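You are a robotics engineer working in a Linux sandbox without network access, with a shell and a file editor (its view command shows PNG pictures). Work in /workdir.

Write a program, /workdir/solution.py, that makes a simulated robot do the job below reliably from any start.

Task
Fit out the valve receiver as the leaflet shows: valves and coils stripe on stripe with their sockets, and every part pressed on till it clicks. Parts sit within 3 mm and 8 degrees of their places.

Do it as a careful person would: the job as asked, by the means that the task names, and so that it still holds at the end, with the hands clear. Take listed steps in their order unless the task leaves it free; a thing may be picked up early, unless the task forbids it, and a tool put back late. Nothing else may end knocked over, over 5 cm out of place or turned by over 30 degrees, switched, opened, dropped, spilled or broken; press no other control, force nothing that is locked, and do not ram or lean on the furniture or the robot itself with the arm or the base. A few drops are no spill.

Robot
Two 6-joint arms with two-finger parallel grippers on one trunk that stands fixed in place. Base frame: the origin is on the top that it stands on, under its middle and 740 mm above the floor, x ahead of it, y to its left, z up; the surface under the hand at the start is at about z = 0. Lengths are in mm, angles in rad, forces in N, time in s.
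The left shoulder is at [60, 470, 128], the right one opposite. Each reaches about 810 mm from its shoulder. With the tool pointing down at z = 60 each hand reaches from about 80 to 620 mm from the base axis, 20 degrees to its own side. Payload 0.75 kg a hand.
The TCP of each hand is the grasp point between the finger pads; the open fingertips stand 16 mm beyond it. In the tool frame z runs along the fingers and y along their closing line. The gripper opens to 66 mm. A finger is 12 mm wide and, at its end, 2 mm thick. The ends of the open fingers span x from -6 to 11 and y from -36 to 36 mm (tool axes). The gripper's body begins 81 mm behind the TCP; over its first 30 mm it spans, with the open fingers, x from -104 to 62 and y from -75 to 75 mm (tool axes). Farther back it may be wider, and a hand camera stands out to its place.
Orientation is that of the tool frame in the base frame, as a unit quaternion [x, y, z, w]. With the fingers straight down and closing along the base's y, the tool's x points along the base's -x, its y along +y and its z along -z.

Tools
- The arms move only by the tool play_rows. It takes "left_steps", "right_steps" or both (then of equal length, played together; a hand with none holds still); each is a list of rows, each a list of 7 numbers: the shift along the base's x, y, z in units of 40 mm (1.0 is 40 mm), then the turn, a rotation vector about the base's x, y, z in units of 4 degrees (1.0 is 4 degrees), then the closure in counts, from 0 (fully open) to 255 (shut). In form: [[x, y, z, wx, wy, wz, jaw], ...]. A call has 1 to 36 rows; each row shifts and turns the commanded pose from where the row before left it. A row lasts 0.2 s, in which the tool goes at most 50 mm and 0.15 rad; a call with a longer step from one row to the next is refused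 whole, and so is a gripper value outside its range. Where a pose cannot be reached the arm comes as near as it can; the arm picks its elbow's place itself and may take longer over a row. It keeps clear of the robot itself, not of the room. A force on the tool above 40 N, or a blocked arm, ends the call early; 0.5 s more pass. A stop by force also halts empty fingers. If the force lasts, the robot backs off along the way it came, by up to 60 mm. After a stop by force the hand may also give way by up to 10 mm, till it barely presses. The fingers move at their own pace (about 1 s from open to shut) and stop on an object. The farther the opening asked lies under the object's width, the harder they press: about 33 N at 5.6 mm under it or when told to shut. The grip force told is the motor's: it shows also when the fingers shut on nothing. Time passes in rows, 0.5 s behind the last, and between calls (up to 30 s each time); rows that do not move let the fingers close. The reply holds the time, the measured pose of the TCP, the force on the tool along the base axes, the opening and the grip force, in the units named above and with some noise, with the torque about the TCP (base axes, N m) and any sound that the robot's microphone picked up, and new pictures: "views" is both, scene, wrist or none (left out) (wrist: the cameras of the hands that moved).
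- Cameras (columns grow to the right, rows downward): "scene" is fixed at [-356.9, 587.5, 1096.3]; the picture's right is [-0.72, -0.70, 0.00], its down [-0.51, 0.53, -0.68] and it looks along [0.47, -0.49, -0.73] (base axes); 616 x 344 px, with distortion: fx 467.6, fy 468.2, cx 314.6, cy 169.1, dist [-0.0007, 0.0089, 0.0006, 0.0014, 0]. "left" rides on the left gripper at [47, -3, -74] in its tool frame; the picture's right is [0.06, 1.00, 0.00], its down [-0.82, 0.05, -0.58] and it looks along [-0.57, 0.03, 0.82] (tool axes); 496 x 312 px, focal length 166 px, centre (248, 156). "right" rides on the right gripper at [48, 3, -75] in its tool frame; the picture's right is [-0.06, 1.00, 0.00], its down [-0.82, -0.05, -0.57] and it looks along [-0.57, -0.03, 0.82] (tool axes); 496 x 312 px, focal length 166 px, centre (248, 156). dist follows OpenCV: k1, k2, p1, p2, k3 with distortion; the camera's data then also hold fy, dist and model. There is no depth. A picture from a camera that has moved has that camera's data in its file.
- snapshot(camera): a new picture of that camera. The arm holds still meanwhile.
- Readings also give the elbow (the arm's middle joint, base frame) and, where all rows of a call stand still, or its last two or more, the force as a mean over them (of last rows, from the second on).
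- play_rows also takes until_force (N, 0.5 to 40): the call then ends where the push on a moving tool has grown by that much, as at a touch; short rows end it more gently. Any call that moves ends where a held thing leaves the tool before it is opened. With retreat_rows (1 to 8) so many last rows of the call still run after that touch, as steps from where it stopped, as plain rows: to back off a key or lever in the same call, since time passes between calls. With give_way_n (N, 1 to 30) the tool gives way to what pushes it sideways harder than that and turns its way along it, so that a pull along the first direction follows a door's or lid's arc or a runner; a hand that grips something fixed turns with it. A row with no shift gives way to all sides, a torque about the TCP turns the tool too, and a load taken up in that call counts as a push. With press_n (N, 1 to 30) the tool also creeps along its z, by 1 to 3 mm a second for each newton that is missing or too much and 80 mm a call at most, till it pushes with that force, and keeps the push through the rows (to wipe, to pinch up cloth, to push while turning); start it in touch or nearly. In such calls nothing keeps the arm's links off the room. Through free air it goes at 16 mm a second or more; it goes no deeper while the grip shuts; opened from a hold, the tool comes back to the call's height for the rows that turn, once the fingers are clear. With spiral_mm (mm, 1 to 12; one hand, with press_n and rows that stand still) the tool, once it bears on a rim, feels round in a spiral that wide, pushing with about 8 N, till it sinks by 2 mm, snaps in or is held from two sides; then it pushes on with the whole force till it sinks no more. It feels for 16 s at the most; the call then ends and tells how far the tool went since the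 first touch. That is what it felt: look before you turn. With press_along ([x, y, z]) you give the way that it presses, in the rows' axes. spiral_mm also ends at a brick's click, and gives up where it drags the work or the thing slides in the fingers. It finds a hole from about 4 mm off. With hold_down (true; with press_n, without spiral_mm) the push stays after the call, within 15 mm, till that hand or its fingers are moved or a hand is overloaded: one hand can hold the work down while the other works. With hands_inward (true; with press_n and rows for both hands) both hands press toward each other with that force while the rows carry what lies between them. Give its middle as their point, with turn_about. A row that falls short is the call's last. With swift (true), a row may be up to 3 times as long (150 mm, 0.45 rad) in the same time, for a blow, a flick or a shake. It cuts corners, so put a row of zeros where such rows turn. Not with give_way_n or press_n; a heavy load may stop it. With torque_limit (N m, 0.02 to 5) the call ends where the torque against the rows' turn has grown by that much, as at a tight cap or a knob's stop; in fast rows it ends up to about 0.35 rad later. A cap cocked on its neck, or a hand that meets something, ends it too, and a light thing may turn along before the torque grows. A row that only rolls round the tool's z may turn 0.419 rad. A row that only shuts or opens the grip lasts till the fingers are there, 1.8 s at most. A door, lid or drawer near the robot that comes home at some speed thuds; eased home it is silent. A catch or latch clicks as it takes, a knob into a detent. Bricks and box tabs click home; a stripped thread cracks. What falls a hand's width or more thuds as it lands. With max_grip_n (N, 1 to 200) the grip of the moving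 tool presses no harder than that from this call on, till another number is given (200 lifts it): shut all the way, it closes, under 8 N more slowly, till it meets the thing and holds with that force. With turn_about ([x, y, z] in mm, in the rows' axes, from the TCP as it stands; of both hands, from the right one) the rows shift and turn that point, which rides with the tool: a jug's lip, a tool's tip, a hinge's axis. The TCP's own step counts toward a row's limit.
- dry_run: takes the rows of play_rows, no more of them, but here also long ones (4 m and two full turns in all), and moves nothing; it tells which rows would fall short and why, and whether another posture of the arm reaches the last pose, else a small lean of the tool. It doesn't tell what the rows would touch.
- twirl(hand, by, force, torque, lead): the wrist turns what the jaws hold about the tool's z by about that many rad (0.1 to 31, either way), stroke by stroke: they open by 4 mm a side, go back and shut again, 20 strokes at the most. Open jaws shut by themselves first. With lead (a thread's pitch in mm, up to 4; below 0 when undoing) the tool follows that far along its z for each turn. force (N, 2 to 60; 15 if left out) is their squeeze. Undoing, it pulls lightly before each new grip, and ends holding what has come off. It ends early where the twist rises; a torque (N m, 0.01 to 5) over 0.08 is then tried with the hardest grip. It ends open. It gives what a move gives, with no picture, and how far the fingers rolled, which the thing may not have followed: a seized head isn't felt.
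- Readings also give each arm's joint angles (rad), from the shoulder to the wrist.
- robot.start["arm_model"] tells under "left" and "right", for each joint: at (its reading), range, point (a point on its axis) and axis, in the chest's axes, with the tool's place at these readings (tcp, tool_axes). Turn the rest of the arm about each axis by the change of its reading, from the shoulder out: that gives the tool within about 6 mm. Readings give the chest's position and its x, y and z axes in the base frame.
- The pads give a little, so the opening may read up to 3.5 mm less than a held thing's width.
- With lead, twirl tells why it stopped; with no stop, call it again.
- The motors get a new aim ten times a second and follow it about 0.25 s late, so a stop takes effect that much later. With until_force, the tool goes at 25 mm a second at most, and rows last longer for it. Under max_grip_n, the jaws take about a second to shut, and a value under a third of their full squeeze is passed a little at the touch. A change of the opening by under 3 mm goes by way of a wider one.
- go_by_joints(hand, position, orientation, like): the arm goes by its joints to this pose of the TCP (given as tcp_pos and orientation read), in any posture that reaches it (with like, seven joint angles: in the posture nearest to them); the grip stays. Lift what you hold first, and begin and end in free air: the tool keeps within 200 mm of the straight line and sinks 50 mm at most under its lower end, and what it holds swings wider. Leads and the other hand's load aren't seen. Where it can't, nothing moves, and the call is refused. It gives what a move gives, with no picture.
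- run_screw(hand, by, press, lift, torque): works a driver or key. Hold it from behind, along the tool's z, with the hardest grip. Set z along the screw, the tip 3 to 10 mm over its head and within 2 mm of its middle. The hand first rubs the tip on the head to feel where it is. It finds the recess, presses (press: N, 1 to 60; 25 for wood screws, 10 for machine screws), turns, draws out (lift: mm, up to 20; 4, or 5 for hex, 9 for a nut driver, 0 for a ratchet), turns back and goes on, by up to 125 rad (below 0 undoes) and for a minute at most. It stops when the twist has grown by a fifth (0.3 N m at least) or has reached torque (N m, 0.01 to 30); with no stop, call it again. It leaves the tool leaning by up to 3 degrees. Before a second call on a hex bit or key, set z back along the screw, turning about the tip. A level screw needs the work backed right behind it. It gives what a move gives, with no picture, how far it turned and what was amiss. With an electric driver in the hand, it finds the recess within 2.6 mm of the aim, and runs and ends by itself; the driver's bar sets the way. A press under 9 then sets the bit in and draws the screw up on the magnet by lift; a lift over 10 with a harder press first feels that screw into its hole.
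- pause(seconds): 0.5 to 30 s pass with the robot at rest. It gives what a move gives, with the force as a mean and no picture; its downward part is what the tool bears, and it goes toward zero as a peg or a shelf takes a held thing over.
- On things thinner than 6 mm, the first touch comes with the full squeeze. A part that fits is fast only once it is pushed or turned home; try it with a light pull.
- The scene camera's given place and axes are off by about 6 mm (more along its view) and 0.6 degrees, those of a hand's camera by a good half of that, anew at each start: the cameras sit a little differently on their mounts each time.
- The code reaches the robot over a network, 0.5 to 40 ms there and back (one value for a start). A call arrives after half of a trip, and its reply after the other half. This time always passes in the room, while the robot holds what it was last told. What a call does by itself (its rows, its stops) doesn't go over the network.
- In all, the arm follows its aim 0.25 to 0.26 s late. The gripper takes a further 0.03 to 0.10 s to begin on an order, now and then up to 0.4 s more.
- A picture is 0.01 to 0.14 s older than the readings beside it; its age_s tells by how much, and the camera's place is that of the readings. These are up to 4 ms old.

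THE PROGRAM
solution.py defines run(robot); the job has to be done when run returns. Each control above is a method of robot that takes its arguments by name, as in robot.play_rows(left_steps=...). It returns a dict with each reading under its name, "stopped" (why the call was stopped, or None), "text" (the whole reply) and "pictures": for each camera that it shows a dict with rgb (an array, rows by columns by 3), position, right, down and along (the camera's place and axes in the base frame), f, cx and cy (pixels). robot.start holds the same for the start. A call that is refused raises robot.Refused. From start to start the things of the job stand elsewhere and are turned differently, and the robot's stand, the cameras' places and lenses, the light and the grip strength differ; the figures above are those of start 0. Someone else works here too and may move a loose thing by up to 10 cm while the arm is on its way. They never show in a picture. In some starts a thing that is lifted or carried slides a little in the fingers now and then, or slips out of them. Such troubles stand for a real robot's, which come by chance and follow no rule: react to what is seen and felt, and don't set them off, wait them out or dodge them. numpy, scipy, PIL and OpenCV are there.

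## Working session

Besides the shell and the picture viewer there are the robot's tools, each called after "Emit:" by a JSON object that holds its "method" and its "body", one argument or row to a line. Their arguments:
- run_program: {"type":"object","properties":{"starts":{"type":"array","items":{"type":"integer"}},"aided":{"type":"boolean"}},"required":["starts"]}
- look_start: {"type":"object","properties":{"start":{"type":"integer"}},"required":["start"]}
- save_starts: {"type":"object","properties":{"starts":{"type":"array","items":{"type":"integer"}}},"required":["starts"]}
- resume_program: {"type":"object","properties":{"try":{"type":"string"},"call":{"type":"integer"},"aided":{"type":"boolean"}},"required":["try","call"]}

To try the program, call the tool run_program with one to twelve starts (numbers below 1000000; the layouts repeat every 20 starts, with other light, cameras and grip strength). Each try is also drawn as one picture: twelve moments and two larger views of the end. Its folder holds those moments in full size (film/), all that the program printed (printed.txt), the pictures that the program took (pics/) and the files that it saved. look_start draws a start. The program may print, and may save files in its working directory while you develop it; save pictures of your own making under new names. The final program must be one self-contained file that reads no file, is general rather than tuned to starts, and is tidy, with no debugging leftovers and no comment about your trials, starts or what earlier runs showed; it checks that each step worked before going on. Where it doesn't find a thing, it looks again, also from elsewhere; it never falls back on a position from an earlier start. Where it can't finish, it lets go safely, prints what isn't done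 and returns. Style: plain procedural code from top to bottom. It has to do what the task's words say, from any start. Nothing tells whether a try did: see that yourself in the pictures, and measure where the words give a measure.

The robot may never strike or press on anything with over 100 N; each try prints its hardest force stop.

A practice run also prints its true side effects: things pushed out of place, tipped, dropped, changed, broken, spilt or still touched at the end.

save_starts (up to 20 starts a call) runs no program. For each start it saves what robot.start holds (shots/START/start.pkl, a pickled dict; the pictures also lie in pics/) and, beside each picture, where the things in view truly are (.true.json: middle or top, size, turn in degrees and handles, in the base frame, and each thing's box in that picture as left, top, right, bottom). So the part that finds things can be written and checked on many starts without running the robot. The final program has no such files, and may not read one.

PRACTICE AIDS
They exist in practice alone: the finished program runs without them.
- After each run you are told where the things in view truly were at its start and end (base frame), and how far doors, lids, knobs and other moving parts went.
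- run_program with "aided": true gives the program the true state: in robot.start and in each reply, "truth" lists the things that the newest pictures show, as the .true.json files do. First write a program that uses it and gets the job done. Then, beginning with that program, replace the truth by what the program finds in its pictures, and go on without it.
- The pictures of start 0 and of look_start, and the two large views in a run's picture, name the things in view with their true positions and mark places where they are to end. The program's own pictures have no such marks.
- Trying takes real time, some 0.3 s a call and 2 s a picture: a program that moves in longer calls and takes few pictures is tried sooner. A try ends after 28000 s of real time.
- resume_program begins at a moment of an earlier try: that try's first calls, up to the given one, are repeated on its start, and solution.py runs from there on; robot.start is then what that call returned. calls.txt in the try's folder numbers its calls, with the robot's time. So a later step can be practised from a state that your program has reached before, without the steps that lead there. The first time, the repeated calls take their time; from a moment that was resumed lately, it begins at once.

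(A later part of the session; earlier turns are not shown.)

```bash
cd /workdir; cat src/90_run.py src/50_travel.py src/58_room.py
```

```text
# ---------------------------------------------------------------- the job

STUCK = 70.0


def seat_of(step):
    _, place, height = STEPS[step]
    return world.board @ pose(rz(-np.pi / 2), (*place, height))


def steps_for(part):
    return [step for step, (name, _, _) in enumerate(STEPS) if name == part.kind.name]


def loose_parts():
    return [part for part in world.parts if not part.seated and not part.lost]


def carry_on(hand, plan, may_fit):
    """Brings the held part to its seat or, failing that, to a resting place."""
    part = hand.held
    if abs(wrap(part.stripe - plan.stripe)) > 0.2:
        plan = make_plan(part, plan.seat, plan.ground)
    for _ in range(5):
        target = choose_target(hand, plan, may_fit and (stripe_seen(part) or not part.kind.stripe))
        note("target", target.cost, target.fits, target.pose[:3, 3], target.pose[:3, 2])
        if target.cost >= NEVER:
            break
        if target.fits:
            press_home(hand, terrain(), plan.seat)
            may_fit = False
        elif not put_down(hand, terrain(), target.pose):
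            plan.resting[np.linalg.norm(plan.rests[:, :3, 3] - target.pose[:3, 3], axis=1) < 1] += 20
        if not hand.held or check_grip(hand) is None:
            return
    lay_aside(hand)


def move_part(part, plan, may_fit):
    """Picks the part up once, and fits it or puts it down where it is better placed."""
    choice = choose_grasp(part, plan, terrain([part]), may_fit)
    hand = choice.hand
    note("choice", part.kind.name, choice.cost, hand.side, part.pose @ choice.approach, apply(choice.grasp, PAD)[2])
    park(other_hand(hand), terrain())
    if look_before(hand, terrain(), part.pose @ choice.approach):
        if not still_there(part, hand):
            return
        if may_fit and abs(wrap(part.stripe - plan.stripe)) > 0.2 and part.second_thoughts < 3:
            part.second_thoughts += 1
            return
        part.second_thoughts = 0
        if pick_up(part, choice):
            part.failures = []
            return carry_on(hand, plan, may_fit)
    part.failures.append((hand.side, choice.grasp))


def clear_ahead(step):
    """Moves those parts out that will be hard to get at once the parts before them are fitted."""
    for _ in range(5):
        find_lost()
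        urgent, blocked = [], []
        for part in loose_parts():
            last = steps_for(part)[-1]
            fitted = [s for k in range(step, last) for s in placed(seat_of(k), KINDS[STEPS[k][0]].hull)]
            later = terrain([other for other in loose_parts() if steps_for(other)[-1] <= last], fitted)
            grasps = grasp_set(part.kind)
            if not fitted or access_cost(list(world.hands.values()), later, part.kind, part.pose @ grasps.poses,
                                         passing_width(part.kind, part.pose, grasps.width)).min() < 4:
                continue
            plan = make_plan(part, seat_of(last), terrain([part], fitted))
            cost = choose_grasp(part, plan, terrain([part]), False).cost
            later_cost = choose_grasp(part, plan, later, True).cost
            if cost < min(later_cost - 3, NEVER):
                urgent.append((cost, part, plan))
            elif later_cost > STUCK:
                blocked.append((part, plan, choose_grasp(part, plan, terrain([part]), True).cost))
        note("early", len(urgent), len(blocked))
        cost, part, plan = min(urgent, key=lambda option: option[0], default=(NEVER, None, None))
        if part and (cost < STUCK or not make_room(part, plan, cost)):
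            move_part(part, plan, False)
        elif not part and not any(make_room(*option) for option in blocked):
            return


def make_room(part, plan, cost):
    """Moves a neighbour away if that makes the part much easier to take. Tells whether there was one."""
    place = part.pose[:3, 3]
    near = [other for other in loose_parts() if other is not part and np.linalg.norm(other.pose[:3, 3] - place) < 190]
    near.sort(key=lambda other: np.linalg.norm(other.pose[:3, 3] - place))
    for group in [[other] for other in near] + [near]:
        if choose_grasp(part, plan, terrain([part] + group), True).cost < min(cost - 14, STUCK):
            for other in group:
                ground = terrain([other], [cone(place[0], place[1], 0, 100, 90, 90)])
                other_plan = make_plan(other, seat_of(steps_for(other)[-1]), ground)
                if choose_grasp(other, other_plan, terrain([other]), False).cost < STUCK:
                    note("make room")
                    move_part(other, other_plan, False)
                    return True
    return False


def is_done(step):
    return any(part.seated and step in steps_for(part) and np.linalg.norm((part.pose - seat_of(step))[:2, 3]) < 5
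               for part in world.parts)


def fit_step(step):
    """Fits one part of the leaflet."""
    setbacks = 0
    for _ in range(24):
        if is_done(step) or setbacks > 4:
            return
        find_lost()
        for part in loose_parts():
            square_to_stripe(part)
        options = [(choose_grasp(part, plan, plan.ground, True).cost, part, plan) for part in loose_parts()
                   if step in steps_for(part) for plan in [make_plan(part, seat_of(step), terrain([part]))]]
        cost, part, plan = min(options, key=lambda option: option[0], default=(NEVER, None, None))
        if part is None:
            setbacks += 2
            search_everywhere()
        elif cost > 30 and make_room(part, plan, cost):
            continue
        elif cost < NEVER and len(part.failures) < 4:
            move_part(part, plan, True)
        elif part.trusted or part.failures:
            setbacks += 1
            drag_out(part)
        else:
            setbacks += 1
            part.lost = True


def fit_out():
    """Takes the leaflet's steps in order, and once more those that are then not done. Nothing goes over an empty seat."""
    for step in 2 * list(range(len(STEPS))):
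        beneath = [earlier for earlier in range(step) if STEPS[earlier][1] == STEPS[step][1]]
        if not is_done(step) and all(is_done(earlier) for earlier in beneath):
            clear_ahead(step)
            note("STEP", step, STEPS[step][0])
            fit_step(step)
            press_again()


def run(given_robot):
    global robot
    robot = given_robot
    take_reply(robot.start)
    try:
        if get_to_know_the_place():
            fit_out()
    except robot.Refused as refusal:
        print("The robot refused a call:", refusal)
    for hand in world.hands.values():
        if hand.held:
            lay_aside(hand)
        park(hand, terrain())
    undone = [name for step, (name, _, _) in enumerate(STEPS) if not is_done(step)]
    print("Not fitted: " + ", ".join(undone) if undone else "Every part is pressed home.")
# ---------------------------------------------------------------- moving clear of things

CELL, MAP_CORNER, MAP_SIZE = 2.0, np.array([-160.0, -720.0]), (480, 720)
MARGINS = (3, 6, 10, 16, 24, 34)
TIP_NEED = np.where(finger_points(0)[:, 2] > 4, 0.8, 3.0)


def cells_of(points):
    return np.clip(((points[..., :2] - MAP_CORNER) / CELL + 0.5).astype(np.int32), 0, np.array(MAP_SIZE) - 1)


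def with_solids(heights, solids):
    """The height map with these solids on it; all that lies under a solid counts as taken."""
    heights = heights.copy()
    for s in solids:
        points, patch = skin(s, 1000), np.zeros(MAP_SIZE, np.uint8)
        cv2.fillConvexPoly(patch, cv2.convexHull(np.ascontiguousarray(cells_of(points)[:, ::-1])), 1)
        np.maximum(heights, points[:, 2].max(), out=heights, where=patch > 0)
    return heights


def part_solids(without=()):
    """The hulls of the parts that no hand holds."""
    parts = [part for part in world.parts if not part.hand and not any(part is other for other in without)]
    return [s for part in parts for s in placed(part.pose, part.kind.hull)]


def terrain(without=(), more=()):
    """The height map with the parts on it, as it is and widened by each of the margins."""
    layers = [with_solids(world.heights, part_solids(without) + list(more))]
    for growth in np.diff(np.round(np.r_[0, MARGINS] / CELL - 0.1)).astype(int):
        layers.append(cv2.dilate(layers[-1], cv2.getStructuringElement(cv2.MORPH_ELLIPSE, (2 * growth + 1,) * 2)))
    return np.dstack(layers)


def height_at(ground, points):
    cells = cells_of(points)
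    return ground[cells[..., 0], cells[..., 1]]


def margins_kept(ground, points, need):
    """How many of the margins each set of points keeps, with need (mm) to spare above the ground; -1 if it touches."""
    return ((points[..., 2] - need)[..., None] >= height_at(ground, points)).all(-2).sum(-1) - 1


def forearm_points(hand, q):
    along = (rz(q[..., 0]) @ ry(q[..., 1] + q[..., 2]))[..., None, :, 2]
    return apply(tool_at(hand, q), [[0, 0, -HAND_LENGTH]]) - np.linspace(0, FOREARM, 13)[:, None] * along


def hand_room(ground, poses, width):
    """0 where the hand does not fit, 1 where it only just does, up to 5 where it has plenty of room."""
    return np.clip(np.minimum(margins_kept(ground, apply(poses, finger_points(width)), TIP_NEED) + 1,
                              margins_kept(ground, apply(poses, BODY_POINTS), 7) - 1), 0, 5)


def other_hand(hand):
    return world.hands["left" if hand.side == "right" else "right"]


def free_to_travel(hand, ground, q, margin=5):
    """Whether hand, forearm and load are clear of the ground and of the other arm at each of these readings."""
    points = [BODY_POINTS, finger_points(FULL_OPENING)]
    points += [apply(hand.grip, hand.held.kind.points)] if hand.held else []
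    points, forearm = apply(tool_at(hand, q), np.vstack(points)), forearm_points(hand, q)
    free = (margins_kept(ground, points, 22) >= margin) & (margins_kept(ground, forearm, 50) > margin)
    free &= leeway(q) > -0.08
    other = other_hand(hand)
    joints = read_joints(other)
    balls = np.vstack([forearm_points(other, joints), apply(tool_at(other, joints), [[0, 0, -40], [-30, 0, -115]])])
    own = np.concatenate([points[..., ::4, :], forearm], -2)
    return free & (np.linalg.norm(own[..., None, :] - balls, axis=-1).min((-1, -2)) > 115)


def ladder(hand, q):
    """Readings that lead up from q: straight up as far as the arm reaches, and then by its shoulder or its elbow."""
    rungs = [q]
    for _ in range(12):
        above = joints_for(hand, raised(tool_at(hand, rungs[-1]), 22))
        straight = leeway(above) > 0 and above[2] > (0.82 if len(rungs) > 2 else 0.62)
        smooth = np.abs(above - rungs[-1]).max() < 0.3
        if not (straight and smooth):
            above = rungs[-1] + [0, -0.05, 0.03 * (len(rungs) > 5), 0, 0, 0]
        if leeway(above) < min(leeway(rungs[-1]), 0):
            above = rungs[-1] + [0, 0, -0.07, 0, 0.07 * (rungs[-1][4] < JOINT_HIGH[4] - 0.07), 0]
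        rungs.append(above)
    return np.array(rungs)


def route(hand, ground, goal, margin):
    """A path of joint readings to goal that goes up, across and down, no higher than needed; or None."""
    up, down = ladder(hand, read_joints(hand)), ladder(hand, goal)
    starts, ends = (np.nonzero(free_to_travel(hand, ground, rungs, margin))[0] for rungs in (up, down))
    pairs = [(i, j) for i in starts[::2] for j in ends[::2]]
    for i, j in sorted(pairs, key=lambda pair: (sum(pair), max(pair))):
        across = joint_path(hand, up[i], down[j])
        if free_to_travel(hand, ground, np.linspace(up[i], down[j], 2 * len(across) + 1), margin).all():
            return list(up[1:i + 1]) + across + list(down[:j][::-1])
    note("no route", margin, len(starts), len(ends), list(up[0]), list(goal))
    return None


def short_cut(hand, ground, m):
    """A straight path to a pose near by, if the hand has about as much room on the way as at its ends; or None."""
    path = line_path(hand, tool(hand), m, 15.0) if np.linalg.norm(m[:3, 3] - tool(hand)[:3, 3]) < 140 else None
    if path is None or hand.held:
        return None
    room = hand_room(ground, tool_at(hand, np.array([read_joints(hand)] + path)), FULL_OPENING * (1 - hand.jaw / 255))
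    return path if room.min() >= np.clip(min(room[0], room[-1]), 3, 4) else None


def travel(hand, ground, m):
    """Takes the tool to m. Tells whether it got there."""
    goal = joints_for(hand, m)
    for _ in range(2 * (leeway(goal) > -1e-6)):
        path = short_cut(hand, ground, m) or route(hand, ground, goal, 5) or route(hand, ground, goal, 3)
        if path is None or not drive(hand, path):
            return False
        if np.linalg.norm(tool(hand)[:3, 3] - m[:3, 3]) < 24:
            return True
        note("short", tool(hand), m)
    return False


def rise(hand, ground):
    """Lifts the hand until it is well clear of everything."""
    rungs = ladder(hand, read_joints(hand))
    free = free_to_travel(hand, ground, rungs)
    return drive(hand, list(rungs[1:max(free.argmax(), 2) + 1 if free.any() else 7]))


def slide(hand, m, step=25.0):
    """Takes the tool to m along a straight line. Tells whether it got there."""
    path = line_path(hand, tool(hand), m, step)
    return path is not None and drive(hand, path)


def park(hand, ground):
    side = np.sign(SHOULDERS[hand.side][1])
    rest = pose(leaning(-10 * side, 0), SHOULDERS[hand.side] + [230, -40 * side, 130])
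    return np.linalg.norm(tool(hand)[:3, 3] - rest[:3, 3]) < 40 or travel(hand, ground, rest)


# ---------------------------------------------------------------- getting to know the place

ROBOT_BODY = [cone(0, 0, 0, 900, 45, 45, (40, 42, 55))] + [
    cone(x, y, 0, top, radius, radius, (35, 35, 36)) for x, y, _ in SHOULDERS.values()
    for top, radius in ((25, 105), (130, 70))]
OUT_OF_BOUNDS = [box(745, 900, -900, 900, 0, 400), box(-200, 900, -900, -640, 0, 400), box(-200, 900, 640, 900, 0, 400)]
BEHIND_BOARD = np.array([190, 0, 0])


def scene_pixels(picture, points):
    x, y, z = ((points - picture["position"]) @ picture[axis] for axis in ("right", "down", "along"))
    return np.stack([x / z * picture["f"] + picture["cx"], y / z * picture["fy"] + picture["cy"]], -1)


def scene_agreement(picture, image, solids, m, shifts):
    """For each shift of the solids from m, how well their colours correlate with the scene camera's picture."""
    solids, origin = placed(m, solids), picture["position"]
    corners = unit(np.vstack([skin(s, 1000) for s in solids]) - origin)
    axes = np.array([picture["right"], picture["down"], picture["along"]])
    slopes = (corners @ axes[:2].T) / (corners @ axes[2:].T)
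    grid = np.meshgrid(*np.linspace(slopes.min(0) - 0.02, slopes.max(0) + 0.02, 48).T, [1])
    rays = unit(np.dstack(grid).reshape(-1, 3) @ axes)
    depth, index, colours, _ = cast(solids, origin, rays)
    widened = cv2.dilate(np.where(index < 0, 0, depth).reshape(48, 48), np.ones((5, 5))).ravel()
    points = (origin + rays * np.where(index < 0, widened, depth)[:, None])[widened > 0]
    expected = log_colour(np.where(index[:, None] < 0, TABLE[0].top, colours))[widened > 0]
    seen = sample(image, scene_pixels(picture, points + shifts[:, None]))
    expected, seen = (3 * logs - 2.5 * logs.mean(-1, keepdims=True) for logs in (expected, seen))
    expected, seen = (unit((logs - logs.mean(-2, keepdims=True)).reshape(logs.shape[:-2] + (-1,)))
                      for logs in (expected, seen))
    return seen @ expected


def find_in_scene(picture, solids, middle, spread):
    """The pose on the table, about middle, at which the solids agree best with the scene picture, and how well."""
    matrix = np.array([[picture["f"], 0, picture["cx"]], [0, picture["fy"], picture["cy"]], [0, 0, 1]])
    image = log_colour(cv2.undistort(picture["rgb"], matrix, np.array(picture["dist"], float)))
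    best = (-1, shift(*middle, 0))
    for reach, step, turns in ((spread, 20, range(-64, 65, 8)), (24, 6, range(-8, 9, 2)), (8, 2, np.arange(-2, 2.1, 0.5))):
        offsets = np.arange(-reach, reach + 1, step)
        shifts, start, best = np.dstack(np.meshgrid(offsets, offsets, [0])).reshape(-1, 3), best[1], (-1, None)
        for m in start @ pose(rz(np.radians(turns))):
            scores = scene_agreement(picture, cv2.GaussianBlur(image, (0, 0), 0.5 + step / 10), solids, m, shifts)
            best = max(best, (scores.max(), shift(*shifts[scores.argmax()]) @ m), key=lambda pair: pair[0])
    return best


def leaflet_steps(m, play=(0, 0)):
    """The leaflet at m as a flight of steps for the height map, with this much play forwards and sideways."""
    return placed(m, [box(-play[0], 193, -210 - play[1], 210 + play[1], 0, 4)] + [
        box(8 + 0.51 * z - play[0], 193, -210 - play[1], 210 + play[1], 0, z + 8) for z in range(0, 262, 8)])


def find_leaflet(views):
    """The pose behind the receiver at which the views show paper just within the leaflet's outline and not round it."""
    sides = [apply(LEAFLET[1].pose, [(0, y * sign, z) for z in range(-140, -20, 10) for sign in (-1, 1)])
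             for y in (203, 217)]
    inside, outside = (np.vstack([rim, [(x, y, 3) for y in range(-200, 201, 20)]]) for rim, x in zip(sides, (6, -7)))
    places = BEHIND_BOARD + np.dstack(np.meshgrid(np.arange(-30, 31, 3), np.arange(-80, 81, 4), [0])).reshape(-1, 3)
    poses = (world.board @ pose(rz(np.radians([-2, 0, 2]))[:, None], places)).reshape(-1, 4, 4)
    paper = [np.exp(-unlikeness(view.balanced, np.array(PAPER), 0.75, 1.45, 1, 0.04))[..., None] for view in views]
    scores = fused(views, paper, apply(poses, inside))[0] - fused(views, paper, apply(poses, outside))[0]
    return poses[scores.mean((1, 2)).argmax()]


def map_room(leaflet_solids, clutter=np.zeros(MAP_SIZE, np.float32)):
    world.heights = with_solids(clutter, world.receiver + ROBOT_BODY + OUT_OF_BOUNDS + leaflet_solids)


def clutter_heights(views):
    """How high the things may be that lie round the board, or that may lie where the views do not reach."""
    floor = floor_between(MAP_CORNER, MAP_CORNER + CELL * np.array(MAP_SIZE))
    heights = np.clip(1.8 * (clutter_depth(views, floor) - PITCH), 0, UNKNOWN_HEIGHT) * (floor[..., 2] < BOARD_TOP / 2)
    return cv2.resize(np.float32(heights), MAP_SIZE[::-1])


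def meet_receiver(hand):
    """Looks at the receiver until two views agree on it, which calibrates the arm. Tells whether they did."""
    agreed, unlearnt, ground = 0, (hand.errors, hand.covariance), wary_terrain()
    park(other_hand(hand), ground)
    landmarks = apply(world.board, [(x, y, SOCKET_TOP) for x in range(-90, 91, 30) for y in range(-150, 151, 30)])
    for _, m in choose_views([hand], ground + 50, landmarks + 50 * UP, 5):
        if travel(hand, ground, m):
            quality = look(hand).quality
            note("meet", hand.side, quality, m)
            agreed = agreed + 1 if quality > 0.28 else 0
            if not agreed:
                hand.errors, hand.covariance = unlearnt
            if agreed == 2:
                return True
    return False


def get_to_know_the_place():
    """Finds the receiver, calibrates the arms on it, and finds what lies round it. Tells whether that worked."""
    picture = robot.start["pictures"]["scene"]
    for attempt in range(3):
        world.board = find_in_scene(picture, receiver_solids(), (380, 0), 240)[1]
        world.receiver = placed(world.board, receiver_solids())
        map_room(leaflet_steps(world.board @ shift(*BEHIND_BOARD), (30, 80)))
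        for side in SHOULDERS:
            world.hands[side] = new_hand(side)
        if all(meet_receiver(hand) for hand in world.hands.values()):
            break
        for hand in world.hands.values():
            park(hand, wary_terrain())
        picture = robot.snapshot(camera="scene")["pictures"]["scene"]
    else:
        return False
    views = survey(*work_area(), 18)
    for view in views:
        view.camera = tool_at(view.hand, view.joints) @ mount(view.hand)
        set_against(view)
    leaflet = find_leaflet(views)
    world.fixtures = placed(leaflet, LEAFLET) + ROBOT_BODY
    for view in views:
        set_against(view)
    map_room(leaflet_steps(leaflet, (3, 8)), clutter_heights(views))
    take_in(views, *work_area())
    return True
```

```bash
cd /workdir; cat src/60_planning.py src/55_survey.py; cat dev/dbg.py dev/build.py
```

```text
# ---------------------------------------------------------------- planning grasps and regrasps

HEADINGS = np.arange(0, 360, 15)
SPINS = pose(rz(np.radians(HEADINGS)))
SLANTS = (-122, -110, -100, -80, -71, -62, -45, -25, 0, 12, 22, 32, 42, 52, 62, 68, 74, 82, 94, 102, 110, 122, 138)
SKEWS, ROLLS = (0, -14, 14, -27, 27, -36, 36), (0, -9, 9, -16, 16, -27, 27)
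NEVER = 1000.0
ROOM_COST = np.array([NEVER, 20, 7, 3, 1, 0])
WIDE, NARROW = 18.0, 7.0
PAD = np.array([4.0, 0, 16])


def grasp_set(kind):
    """The tool's poses in the part's frame, by heading and by slant and height, and what each of the latter costs."""
    poses, choices = [], []
    skin_points = np.vstack([skin(s, 3) for s in kind.hull])
    for height, width in kind.holds:
        for slant in SLANTS:
            sine, cosine = np.abs([np.sin(np.radians(slant)), np.cos(np.radians(slant))])
            beyond = np.clip((kind.bite - 6 * cosine) / sine, -1, 3 + 6 * sine ** 2) if sine > 0.5 else 3
            m = pose(leaning(90, slant), UP * height) @ shift(*UP * beyond - PAD)
            x, y, z = apply(inverse(m), skin_points).T
            low, high, gap = (np.interp(-z, -FINGER[:, 0], FINGER[:, i]) for i in (1, 2, 3))
            pinched = (z < 16) & (x > low) & (x < high) & (np.abs(y) > width / 2 + gap + 1.1)
            if not pinched.any() and distance(HAND_BODY, np.c_[x, y, z]).min() > 9:
                poses.append(pose(rz(-np.pi / 2)) @ m)
                choices.append((slant, height, width))
    slant, height, width = np.array(choices).T
    cost = 2.5 * (slant < 0) + 1.0 * (np.abs(slant) > 100) + 5.0 * (height > 90) + np.zeros((len(HEADINGS), 1))
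    flat_on = (HEADINGS[:, None] % 180 == 0) & (kind.turn_step == 90)
    cost += NEVER * (HEADINGS[:, None] % kind.turn_step != 0) + 15 * flat_on
    width = np.where(flat_on, 2 * kind.lying, width)
    return Record(poses=SPINS[:, None] @ np.array(poses), slant=slant, height=height, width=width, cost=cost)


def access_cost(hands, ground, kind, poses, width, lift=38):
    """What it costs each of the hands to come down on these tool poses from lift above, round a part this wide."""
    costs = np.full((len(hands),) + poses.shape[:-2], NEVER)
    level = (np.abs(poses[..., 2, 1]) < (0.55 if kind.turn_step < 90 else 0.3)) & (poses[..., 2, 2] < -0.1)
    some, width = poses[level], np.broadcast_to(width, level.shape)[level]
    found = np.zeros((len(hands), len(some))) + 16 * some[:, 2, 1] ** 2
    for cost, hand in zip(found, hands):
        q, above = joints_for(hand, some), joints_for(hand, raised(some, lift))
        spare = np.minimum(leeway(q), leeway(above))
        smooth = np.abs(above - q).max(-1) < 0.3 + lift / 150
        clear = margins_kept(ground, forearm_points(hand, q), 50) == len(MARGINS)
        cost += np.where((spare > 0.02) & smooth & clear, 14 * np.maximum(0.25 - spare, 0), NEVER)
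        cost += 0.6 * np.abs(q[:, 3]) + 0.2 * np.abs(q[:, 5]) + 1.5 * np.maximum(1.2 - q[:, 2], 0)
    usable = (found < NEVER).any(0)
    some, width = some[usable], width[usable]
    room = ROOM_COST[hand_room(ground, some, width + WIDE)]
    tight = room > 3
    room[tight] = np.minimum(room[tight], 3 + ROOM_COST[hand_room(ground, raised(some[tight], 0.45 * kind.bite),
                                                                  width[tight] + NARROW)])
    found[:, usable] += room
    costs[:, level] = np.minimum(found, NEVER)
    return costs


def passing_width(kind, m, width):
    """The width that the fingers must clear on their way down to a grip this wide on a part at m."""
    return np.where(lies(m), width, kind.widest)


def seat_poses(part, seat):
    """The poses of the part's frame in which it sits rightly in this seat."""
    return seat @ pose(rz(-part.stripe)) @ SPINS[::part.kind.symmetry // 15]


def fitting_cost(hands, ground, kind, poses, seat):
    """What it costs to fit a part that is held with the tool at these poses: low, slanted, in sight of the stripe."""
    slant = np.degrees(np.arctan2(-poses[..., 2, 0], -poses[..., 2, 2]))
    height = apply(poses, PAD)[..., 2] - seat[2, 3]
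    cost = 0.08 * np.abs(slant - kind.best_slant) + 0.12 * np.abs(height - kind.best_height) + NEVER * (slant < -8)
    if kind.stripe:
        aside = np.degrees(np.arccos(np.clip(poses[..., :3, 1] @ -seat[:3, 0], -1, 1)))
        cost = cost + (aside / 32) ** 2 + NEVER * (aside > 56)
    return np.minimum(cost + access_cost(hands, ground, kind, poses, kind.widest - 6, kind.entry + 32), NEVER)


def free_spots(ground, radius, count):
    """Flat places of this radius beside the chassis, well spread and as roomy as can be."""
    heights = np.ascontiguousarray(ground[..., 0])
    disc = cv2.getStructuringElement(cv2.MORPH_ELLIPSE, (2 * int(radius / CELL) + 1,) * 2)
    flat = (cv2.dilate(heights, disc) - cv2.erode(heights, disc) < 1) & (heights < BOARD_TOP + 1)
    room = cv2.distanceTransform(np.uint8(heights < BOARD_TOP + 4), cv2.DIST_L2, 3) * CELL
    places = np.dstack(np.meshgrid(np.arange(-240, 150, 10), np.arange(-320, 321, 10))).reshape(-1, 2)
    places, handy = places + world.board[:2, 3], -0.05 * np.abs(places[:, 0] + 110)
    merit = np.where(height_at(flat, places), np.minimum(height_at(room, places), 75), 0) + handy
    spots = []
    while len(spots) < count and merit.max() > radius:
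        best = places[merit.argmax()]
        spots.append(np.r_[best, height_at(heights, best)])
        merit[np.linalg.norm(places - best, axis=1) < 75] = 0
    return spots


def resting_poses(ground, kind):
    """Poses in which a part of this kind can be put down, and for each a cost by its spin about its own axis."""
    poses, costs = [], []
    if kind.stripe:
        rings = apply(world.board, [(x, y, RING_FOOT) for x, y in RINGS])
        poses += [shift(*ring) for ring in rings if height_at(ground, ring)[MARGINS.index(24) + 1] < RING_TOP + 1]
    elif kind.pins < 1:
        poses += [shift(*spot) for spot in free_spots(ground, 24, 12)]
    costs += [np.full(len(HEADINGS), 8.0)] * len(poses)
    for spot in free_spots(ground, kind.widest / 2 + 20, 5) if kind.length > kind.widest else ():
        for heading in np.radians(HEADINGS[::3]):
            m = pose(rz(heading) @ rx(np.pi / 2), spot + UP * kind.lying) @ shift(0, 0, -kind.length / 2)
            if np.abs(height_at(ground, apply(m, kind.points))[:, :4] - spot[2]).max() < 1:
                poses.append(m)
                costs.append(np.where(HEADINGS % (180 if kind.turn_step == 90 else 15), NEVER, 13.0))
    return np.array(poses).reshape(-1, 4, 4), np.array(costs).reshape(-1, len(HEADINGS))


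def make_plan(part, seat, ground):
    """What it costs to get the part into the seat from each grasp: at once, and by putting it down on the way."""
    kind, hands, spins = part.kind, list(world.hands.values()), np.arange(len(HEADINGS))
    grasps = grasp_set(kind)
    fitting = fitting_cost(hands, ground, kind, seat_poses(part, seat)[0] @ grasps.poses, seat)
    fitting = np.min([np.roll(fitting, -k, 1) for k in spins[::kind.symmetry // 15]], 0)
    rests, rest_costs = resting_poses(ground, kind)
    access = [access_cost(hands, ground, kind, m @ grasps.poses, passing_width(kind, m, grasps.width)) for m in rests]
    access = np.float32(access).reshape((-1,) + fitting.shape)[:, :, (spins[:, None] + spins) % len(spins)]
    by_resting = NEVER
    for _ in range(3):
        held = np.float32(np.minimum(fitting, by_resting) + grasps.cost)
        resting = np.minimum((access + held[:, None]).min((1, 3, 4)), 80)
        if kind.stripe:
            resting = 0.5 * resting + 0.25 * (np.roll(resting, 1, 1) + np.roll(resting, -1, 1))
        resting = resting + rest_costs
        by_resting = (access + np.float32(resting)[:, None, :, None, None]).min((0, 2), initial=NEVER)
    return Record(grasps=grasps, fitting=fitting, by_resting=by_resting, rests=rests, resting=resting, seat=seat,
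                  ground=ground, stripe=part.stripe)


def approaches(part, grasps):
    """The tool's poses from which the fingers, as they shut, turn the part into each grasp, the width that they must
    clear, and the cost: squarely, askew to a part that is not held upright by a ring, or rolled over a lying crystal."""
    middles, upward, boxy = pose(position=np.outer(grasps.height, UP)), part.pose[2, :3], part.kind.turn_step == 90
    for roll in ROLLS if boxy and lies(part.pose) else ROLLS[:1]:
        for skew in SKEWS if boxy or lies(part.pose) else SKEWS[:1]:
            lift = upward * 0.22 * abs(roll) * (abs(upward[0]) < 0.15)
            askew = pose(turn(upward * np.radians(skew)) @ rz(np.radians(roll)), lift)
            width = passing_width(part.kind, part.pose, grasps.width) / np.cos(np.radians(skew)) + 0.15 * abs(skew)
            cost = 0.25 * abs(skew) + 8 * (abs(skew) > 30) + 0.25 * abs(roll) + 4 * np.linalg.norm(lift)
            yield middles @ askew @ inverse(middles) @ grasps.poses, width, cost


def choose_grasp(part, plan, ground, may_fit):
    """The best way to begin: its cost, its hand, the tool's pose in the part's frame, and the part's width there.
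    Where there is no other, the part is taken by the very tips of the fingers."""
    hands, grasps, kind = list(world.hands.values()), plan.grasps, part.kind
    onward = grasps.cost + np.minimum(plan.by_resting, plan.fitting + NEVER * (not may_fit))
    for side, grasp in part.failures:
        onward[list(world.hands).index(side)] += 6 * np.exp(-np.abs(grasps.poses - grasp)[..., :3, :3].sum((-1, -2)))
    best = Record(cost=np.inf)
    for shallower, penalty in ((0, 0), (0.35 * kind.bite, 35)):
        for poses, width, cost in approaches(part, grasps):
            if onward.min() + penalty + cost < best.cost:
                costs = access_cost(hands, ground, kind, raised(part.pose @ poses, shallower), width)
                costs += onward + penalty + cost
                hand, heading, choice = np.unravel_index(costs.argmin(), costs.shape)
                at = (heading, choice)
                if costs.min() < best.cost:
                    best = Record(cost=costs.min(), hand=hands[hand], approach=poses[at], passing=width[at],
                                  grasp=grasps.poses[at], width=grasps.width[at])
    return best


def choose_target(hand, plan, may_fit):
    """The best way on with the part in the hand: its cost, the pose to bring it to, and whether that is its seat."""
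    part, grasp, ground = hand.held, inverse(hand.grip), plan.ground
    seats, rests = seat_poses(part, plan.seat), (plan.rests[:, None] @ SPINS).reshape(-1, 4, 4)
    fitting = fitting_cost([hand], ground, part.kind, seats @ grasp, plan.seat)[0] + NEVER * (not may_fit)
    resting = access_cost([hand], ground, part.kind, rests @ grasp, part.kind.widest)[0] + plan.resting.ravel()
    targets = np.concatenate([seats, rests])
    costs = np.r_[fitting, resting] + np.linalg.norm(targets[:, :3, 3] - tool(hand)[:3, 3], axis=1) / 400
    return Record(cost=costs.min(), pose=targets[costs.argmin()], fits=costs.argmin() < len(seats))


# ---------------------------------------------------------------- choosing where to look from

def view_worth(ground, cameras, mask, points, facing=UP):
    """How well each camera sees each point on a surface with this facing, from 0 to 1, and from which direction."""
    local = apply(inverse(cameras), points)
    depth = np.maximum(local[..., 2], 1)
    column, row = np.moveaxis(local[..., :2] / depth[..., None] * FOCAL + CENTRE, -1, 0)
    free = 1 - mask[row.clip(0, HEIGHT - 1).astype(int), column.clip(0, WIDTH - 1).astype(int)]
    back = cameras[:, None, :3, 3] - points
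    for height in (20, 45, 80):
        on_the_way = points + back * (height / np.maximum(back[..., 2:], 1))
        free = free * (on_the_way[..., 2] > height_at(ground[..., 0], on_the_way))
    sharp = np.minimum(230 / np.sqrt(depth * np.linalg.norm(back, axis=2)), 1.15) ** 2
    return np.float32(free * sharp * np.clip(((unit(back) * facing).sum(-1) - 0.35) / 0.35, 0, 1)), np.float32(unit(back))


def choose_views(hands, ground, points, count, taken=(), facing=UP):
    """Hands and tool poses that together show the points best, beyond what the views already taken show."""
    options = []
    middle, spread = points.mean(0), np.ptp(points, axis=0) / 2 + 140
    for hand in hands:
        random = np.random.default_rng(len(taken))
        places = np.c_[middle[:2] + spread[:2] * random.uniform(-1, 1, (3000, 2)), random.uniform(150, 250, 3000)]
        poses = pose(leaning(random.uniform(-180, 180, 3000), random.uniform(-28, 22, 3000)), places)
        q = joints_for(hand, poses)
        usable = np.nonzero((leeway(q) > 0.08) & (np.abs(q[:, 3]) < 1) & (np.abs(q[:, 5]) < 2.4))[0][:900]
        usable = usable[free_to_travel(hand, ground, q[usable])][:450]
        mask = finger_mask(mount(hand), FULL_OPENING, 10)
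        mask[:12] = mask[:, :12] = mask[:, -12:] = 1
        options += [(hand, m, worth, directions) for m, worth, directions
                    in zip(poses[usable], *view_worth(ground, poses[usable] @ mount(hand), mask, points, facing))]
    if not options:
        return []
    worth, directions = np.array([o[2] for o in options]), np.array([o[3] for o in options])
    fresh, covered, chosen = np.ones_like(worth), np.zeros(len(points)), []
    known = [[result[0] for result in view_worth(ground, view.camera[None], view.mask, points, facing)]
             for view in taken]
    while len(chosen) < count:
        if known:
            seen, seen_from = known.pop()
        else:
            chosen.append(((1 - np.exp(-worth * fresh)) @ np.exp(-covered)).argmax())
            seen, seen_from = worth[chosen[-1]] * fresh[chosen[-1]], directions[chosen[-1]]
        covered += seen
        fresh *= 1 - np.minimum(seen, 0.9) * np.exp(((directions * seen_from).sum(2) - 1) / 0.07)
    return [options[i][:2] for i in chosen]


def look_over(ground, points, count, taken, facing=UP):
    """Takes this many more pictures of the points."""
    stations, views = choose_views(world.hands.values(), ground, points, count, taken, facing), []
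    for hand in world.hands.values():
        left = [m for owner, m in stations if owner is hand]
        if left:
            park(other_hand(hand), ground)
        while left:
            joints = joints_for(hand, np.array(left))
            m = left.pop(np.abs((joints - read_joints(hand)) * [3, 3, 2, 1, 1, 1]).max(1).argmin())
            hand.jaw = 0.0
            if travel(hand, ground, m):
                views.append(look(hand))
        park(hand, ground)
    return views


def table_points(ground, low, high, step):
    """Points where the middle of a part may be, between these corners."""
    places = np.stack(np.meshgrid(*[np.arange(a, b, step) for a, b in zip(low, high)]), -1).reshape(-1, 2)
    heights = height_at(ground[..., 0], places)
    return np.c_[places, heights + 15][heights < SOCKET_TOP + 1]


import pickle,time,os,sys,traceback
np.set_printoptions(precision=1,suppress=True,linewidth=200)
cv2.setNumThreads(1)
OUT=open('notes.txt','w');CALLS=open('replies.pkl','wb');LIMIT=1050
def desc(M): return '(%d,%d,%d h%d l%d r%d)'%(*M[:3,3],np.degrees(np.arctan2(-M[0,1],M[1,1])),np.degrees(np.arctan2(-M[2,0],-M[2,2])),np.degrees(np.arcsin(M[2,1])))
def fmt(w):
    if isinstance(w,np.ndarray): return desc(w) if w.shape==(4,4) else '['+' '.join(('%.2f' if abs(np.linalg.norm(w)-1)<1e-6 else '%.1f')%x for x in w)+']'
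    if isinstance(w,(float,np.floating)): return '%.2f'%w
    if isinstance(w,(list,tuple)): return '['+' '.join(fmt(x) for x in w if not (isinstance(x,str) and x==''))+']'
    return str(w)
def note(*w): print('%d %.0f'%(robot.n,world.reading['time']),*map(fmt,w),file=OUT,flush=True)
class Log:
    def __init__(s,r): s.r=r;s.start=r.start;s.Refused=r.Refused;s.n=0
    def __getattr__(s,n):
        def f(**k):
            if s.n>LIMIT: raise RuntimeError('call limit')
            r=getattr(s.r,n)(**k);s.n+=1
            pickle.dump((s.n,n,sys._getframe(1).f_back.f_back.f_code.co_name,{a:np.float32(b) for a,b in k.items() if a!='camera'},{a:b for a,b in r.items() if a not in('pictures','text','truth')}),CALLS);CALLS.flush()
            if r.get('stopped') or r.get('heard'): note('!!',n,r.get('stopped'),r.get('heard'))
            return r
        return f
def TRUE(): return shift(374,-64,0)@inverse(world.board)
_look=look;NV=[0]
def look(hand):
    v=_look(hand);v.truth=world.reading.get('truth') or [];v.n=robot.n;k=hand.held
    d=dict(n=robot.n,rgb=cv2.imencode('.png',v.image.astype(np.uint8))[1],board=world.board,camera=v.camera,q=v.quality,side=hand.side,mount=v.mount,width=opening(hand),joints=v.joints,errors=hand.errors,truth=v.truth,tool=tool(hand),by=sys._getframe(1).f_code.co_name+'/'+sys._getframe(2).f_code.co_name,
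           held=k and (k.kind.name,hand.grip,k.stripe),parts=[(p.kind.name,p.pose,p.stripe,p.seated,bool(p.hand)) for p in world.parts])
    with open('views%d.pkl'%(NV[0]//100),'ab') as f: pickle.dump(d,f)
    NV[0]+=1
    if k:
        c=apply(TRUE()@tool(hand)@hand.grip,UP*k.kind.length/2);T=[t for t in v.truth if t['name']==k.kind.name]
        if T: t=min(T,key=lambda t:np.linalg.norm(c-t['centre']));note('   true held',np.array(t['centre'])-c,t['yaw'],t['tilt'])
    return v
_run=run
def run(r):
    t0=time.time()
    try: _run(Log(r))
    except Exception: traceback.print_exc(file=OUT);print(traceback.format_exc()[-400:])
    note('END');print('real %.0f cpu %.0f calls %d views %d seated %d'%(time.time()-t0,time.process_time(),robot.n,NV[0],sum(p.seated for p in world.parts)))
_map=map_room
def map_room(*a):
    _map(*a);np.save('heights.npy',world.heights.astype(np.float16))
import glob,sys
s=''.join(open(f).read() for f in sorted(glob.glob('/workdir/src/*.py')))
open('/workdir/dev/sol.py','w').write(s)
if len(sys.argv)>1: s='import os\nos.environ["OPENBLAS_NUM_THREADS"]="1"\n'+s+'\n\n'+open(sys.argv[1]).read()
open('/workdir/solution.py','w').write(s.rstrip()+'\n')
```

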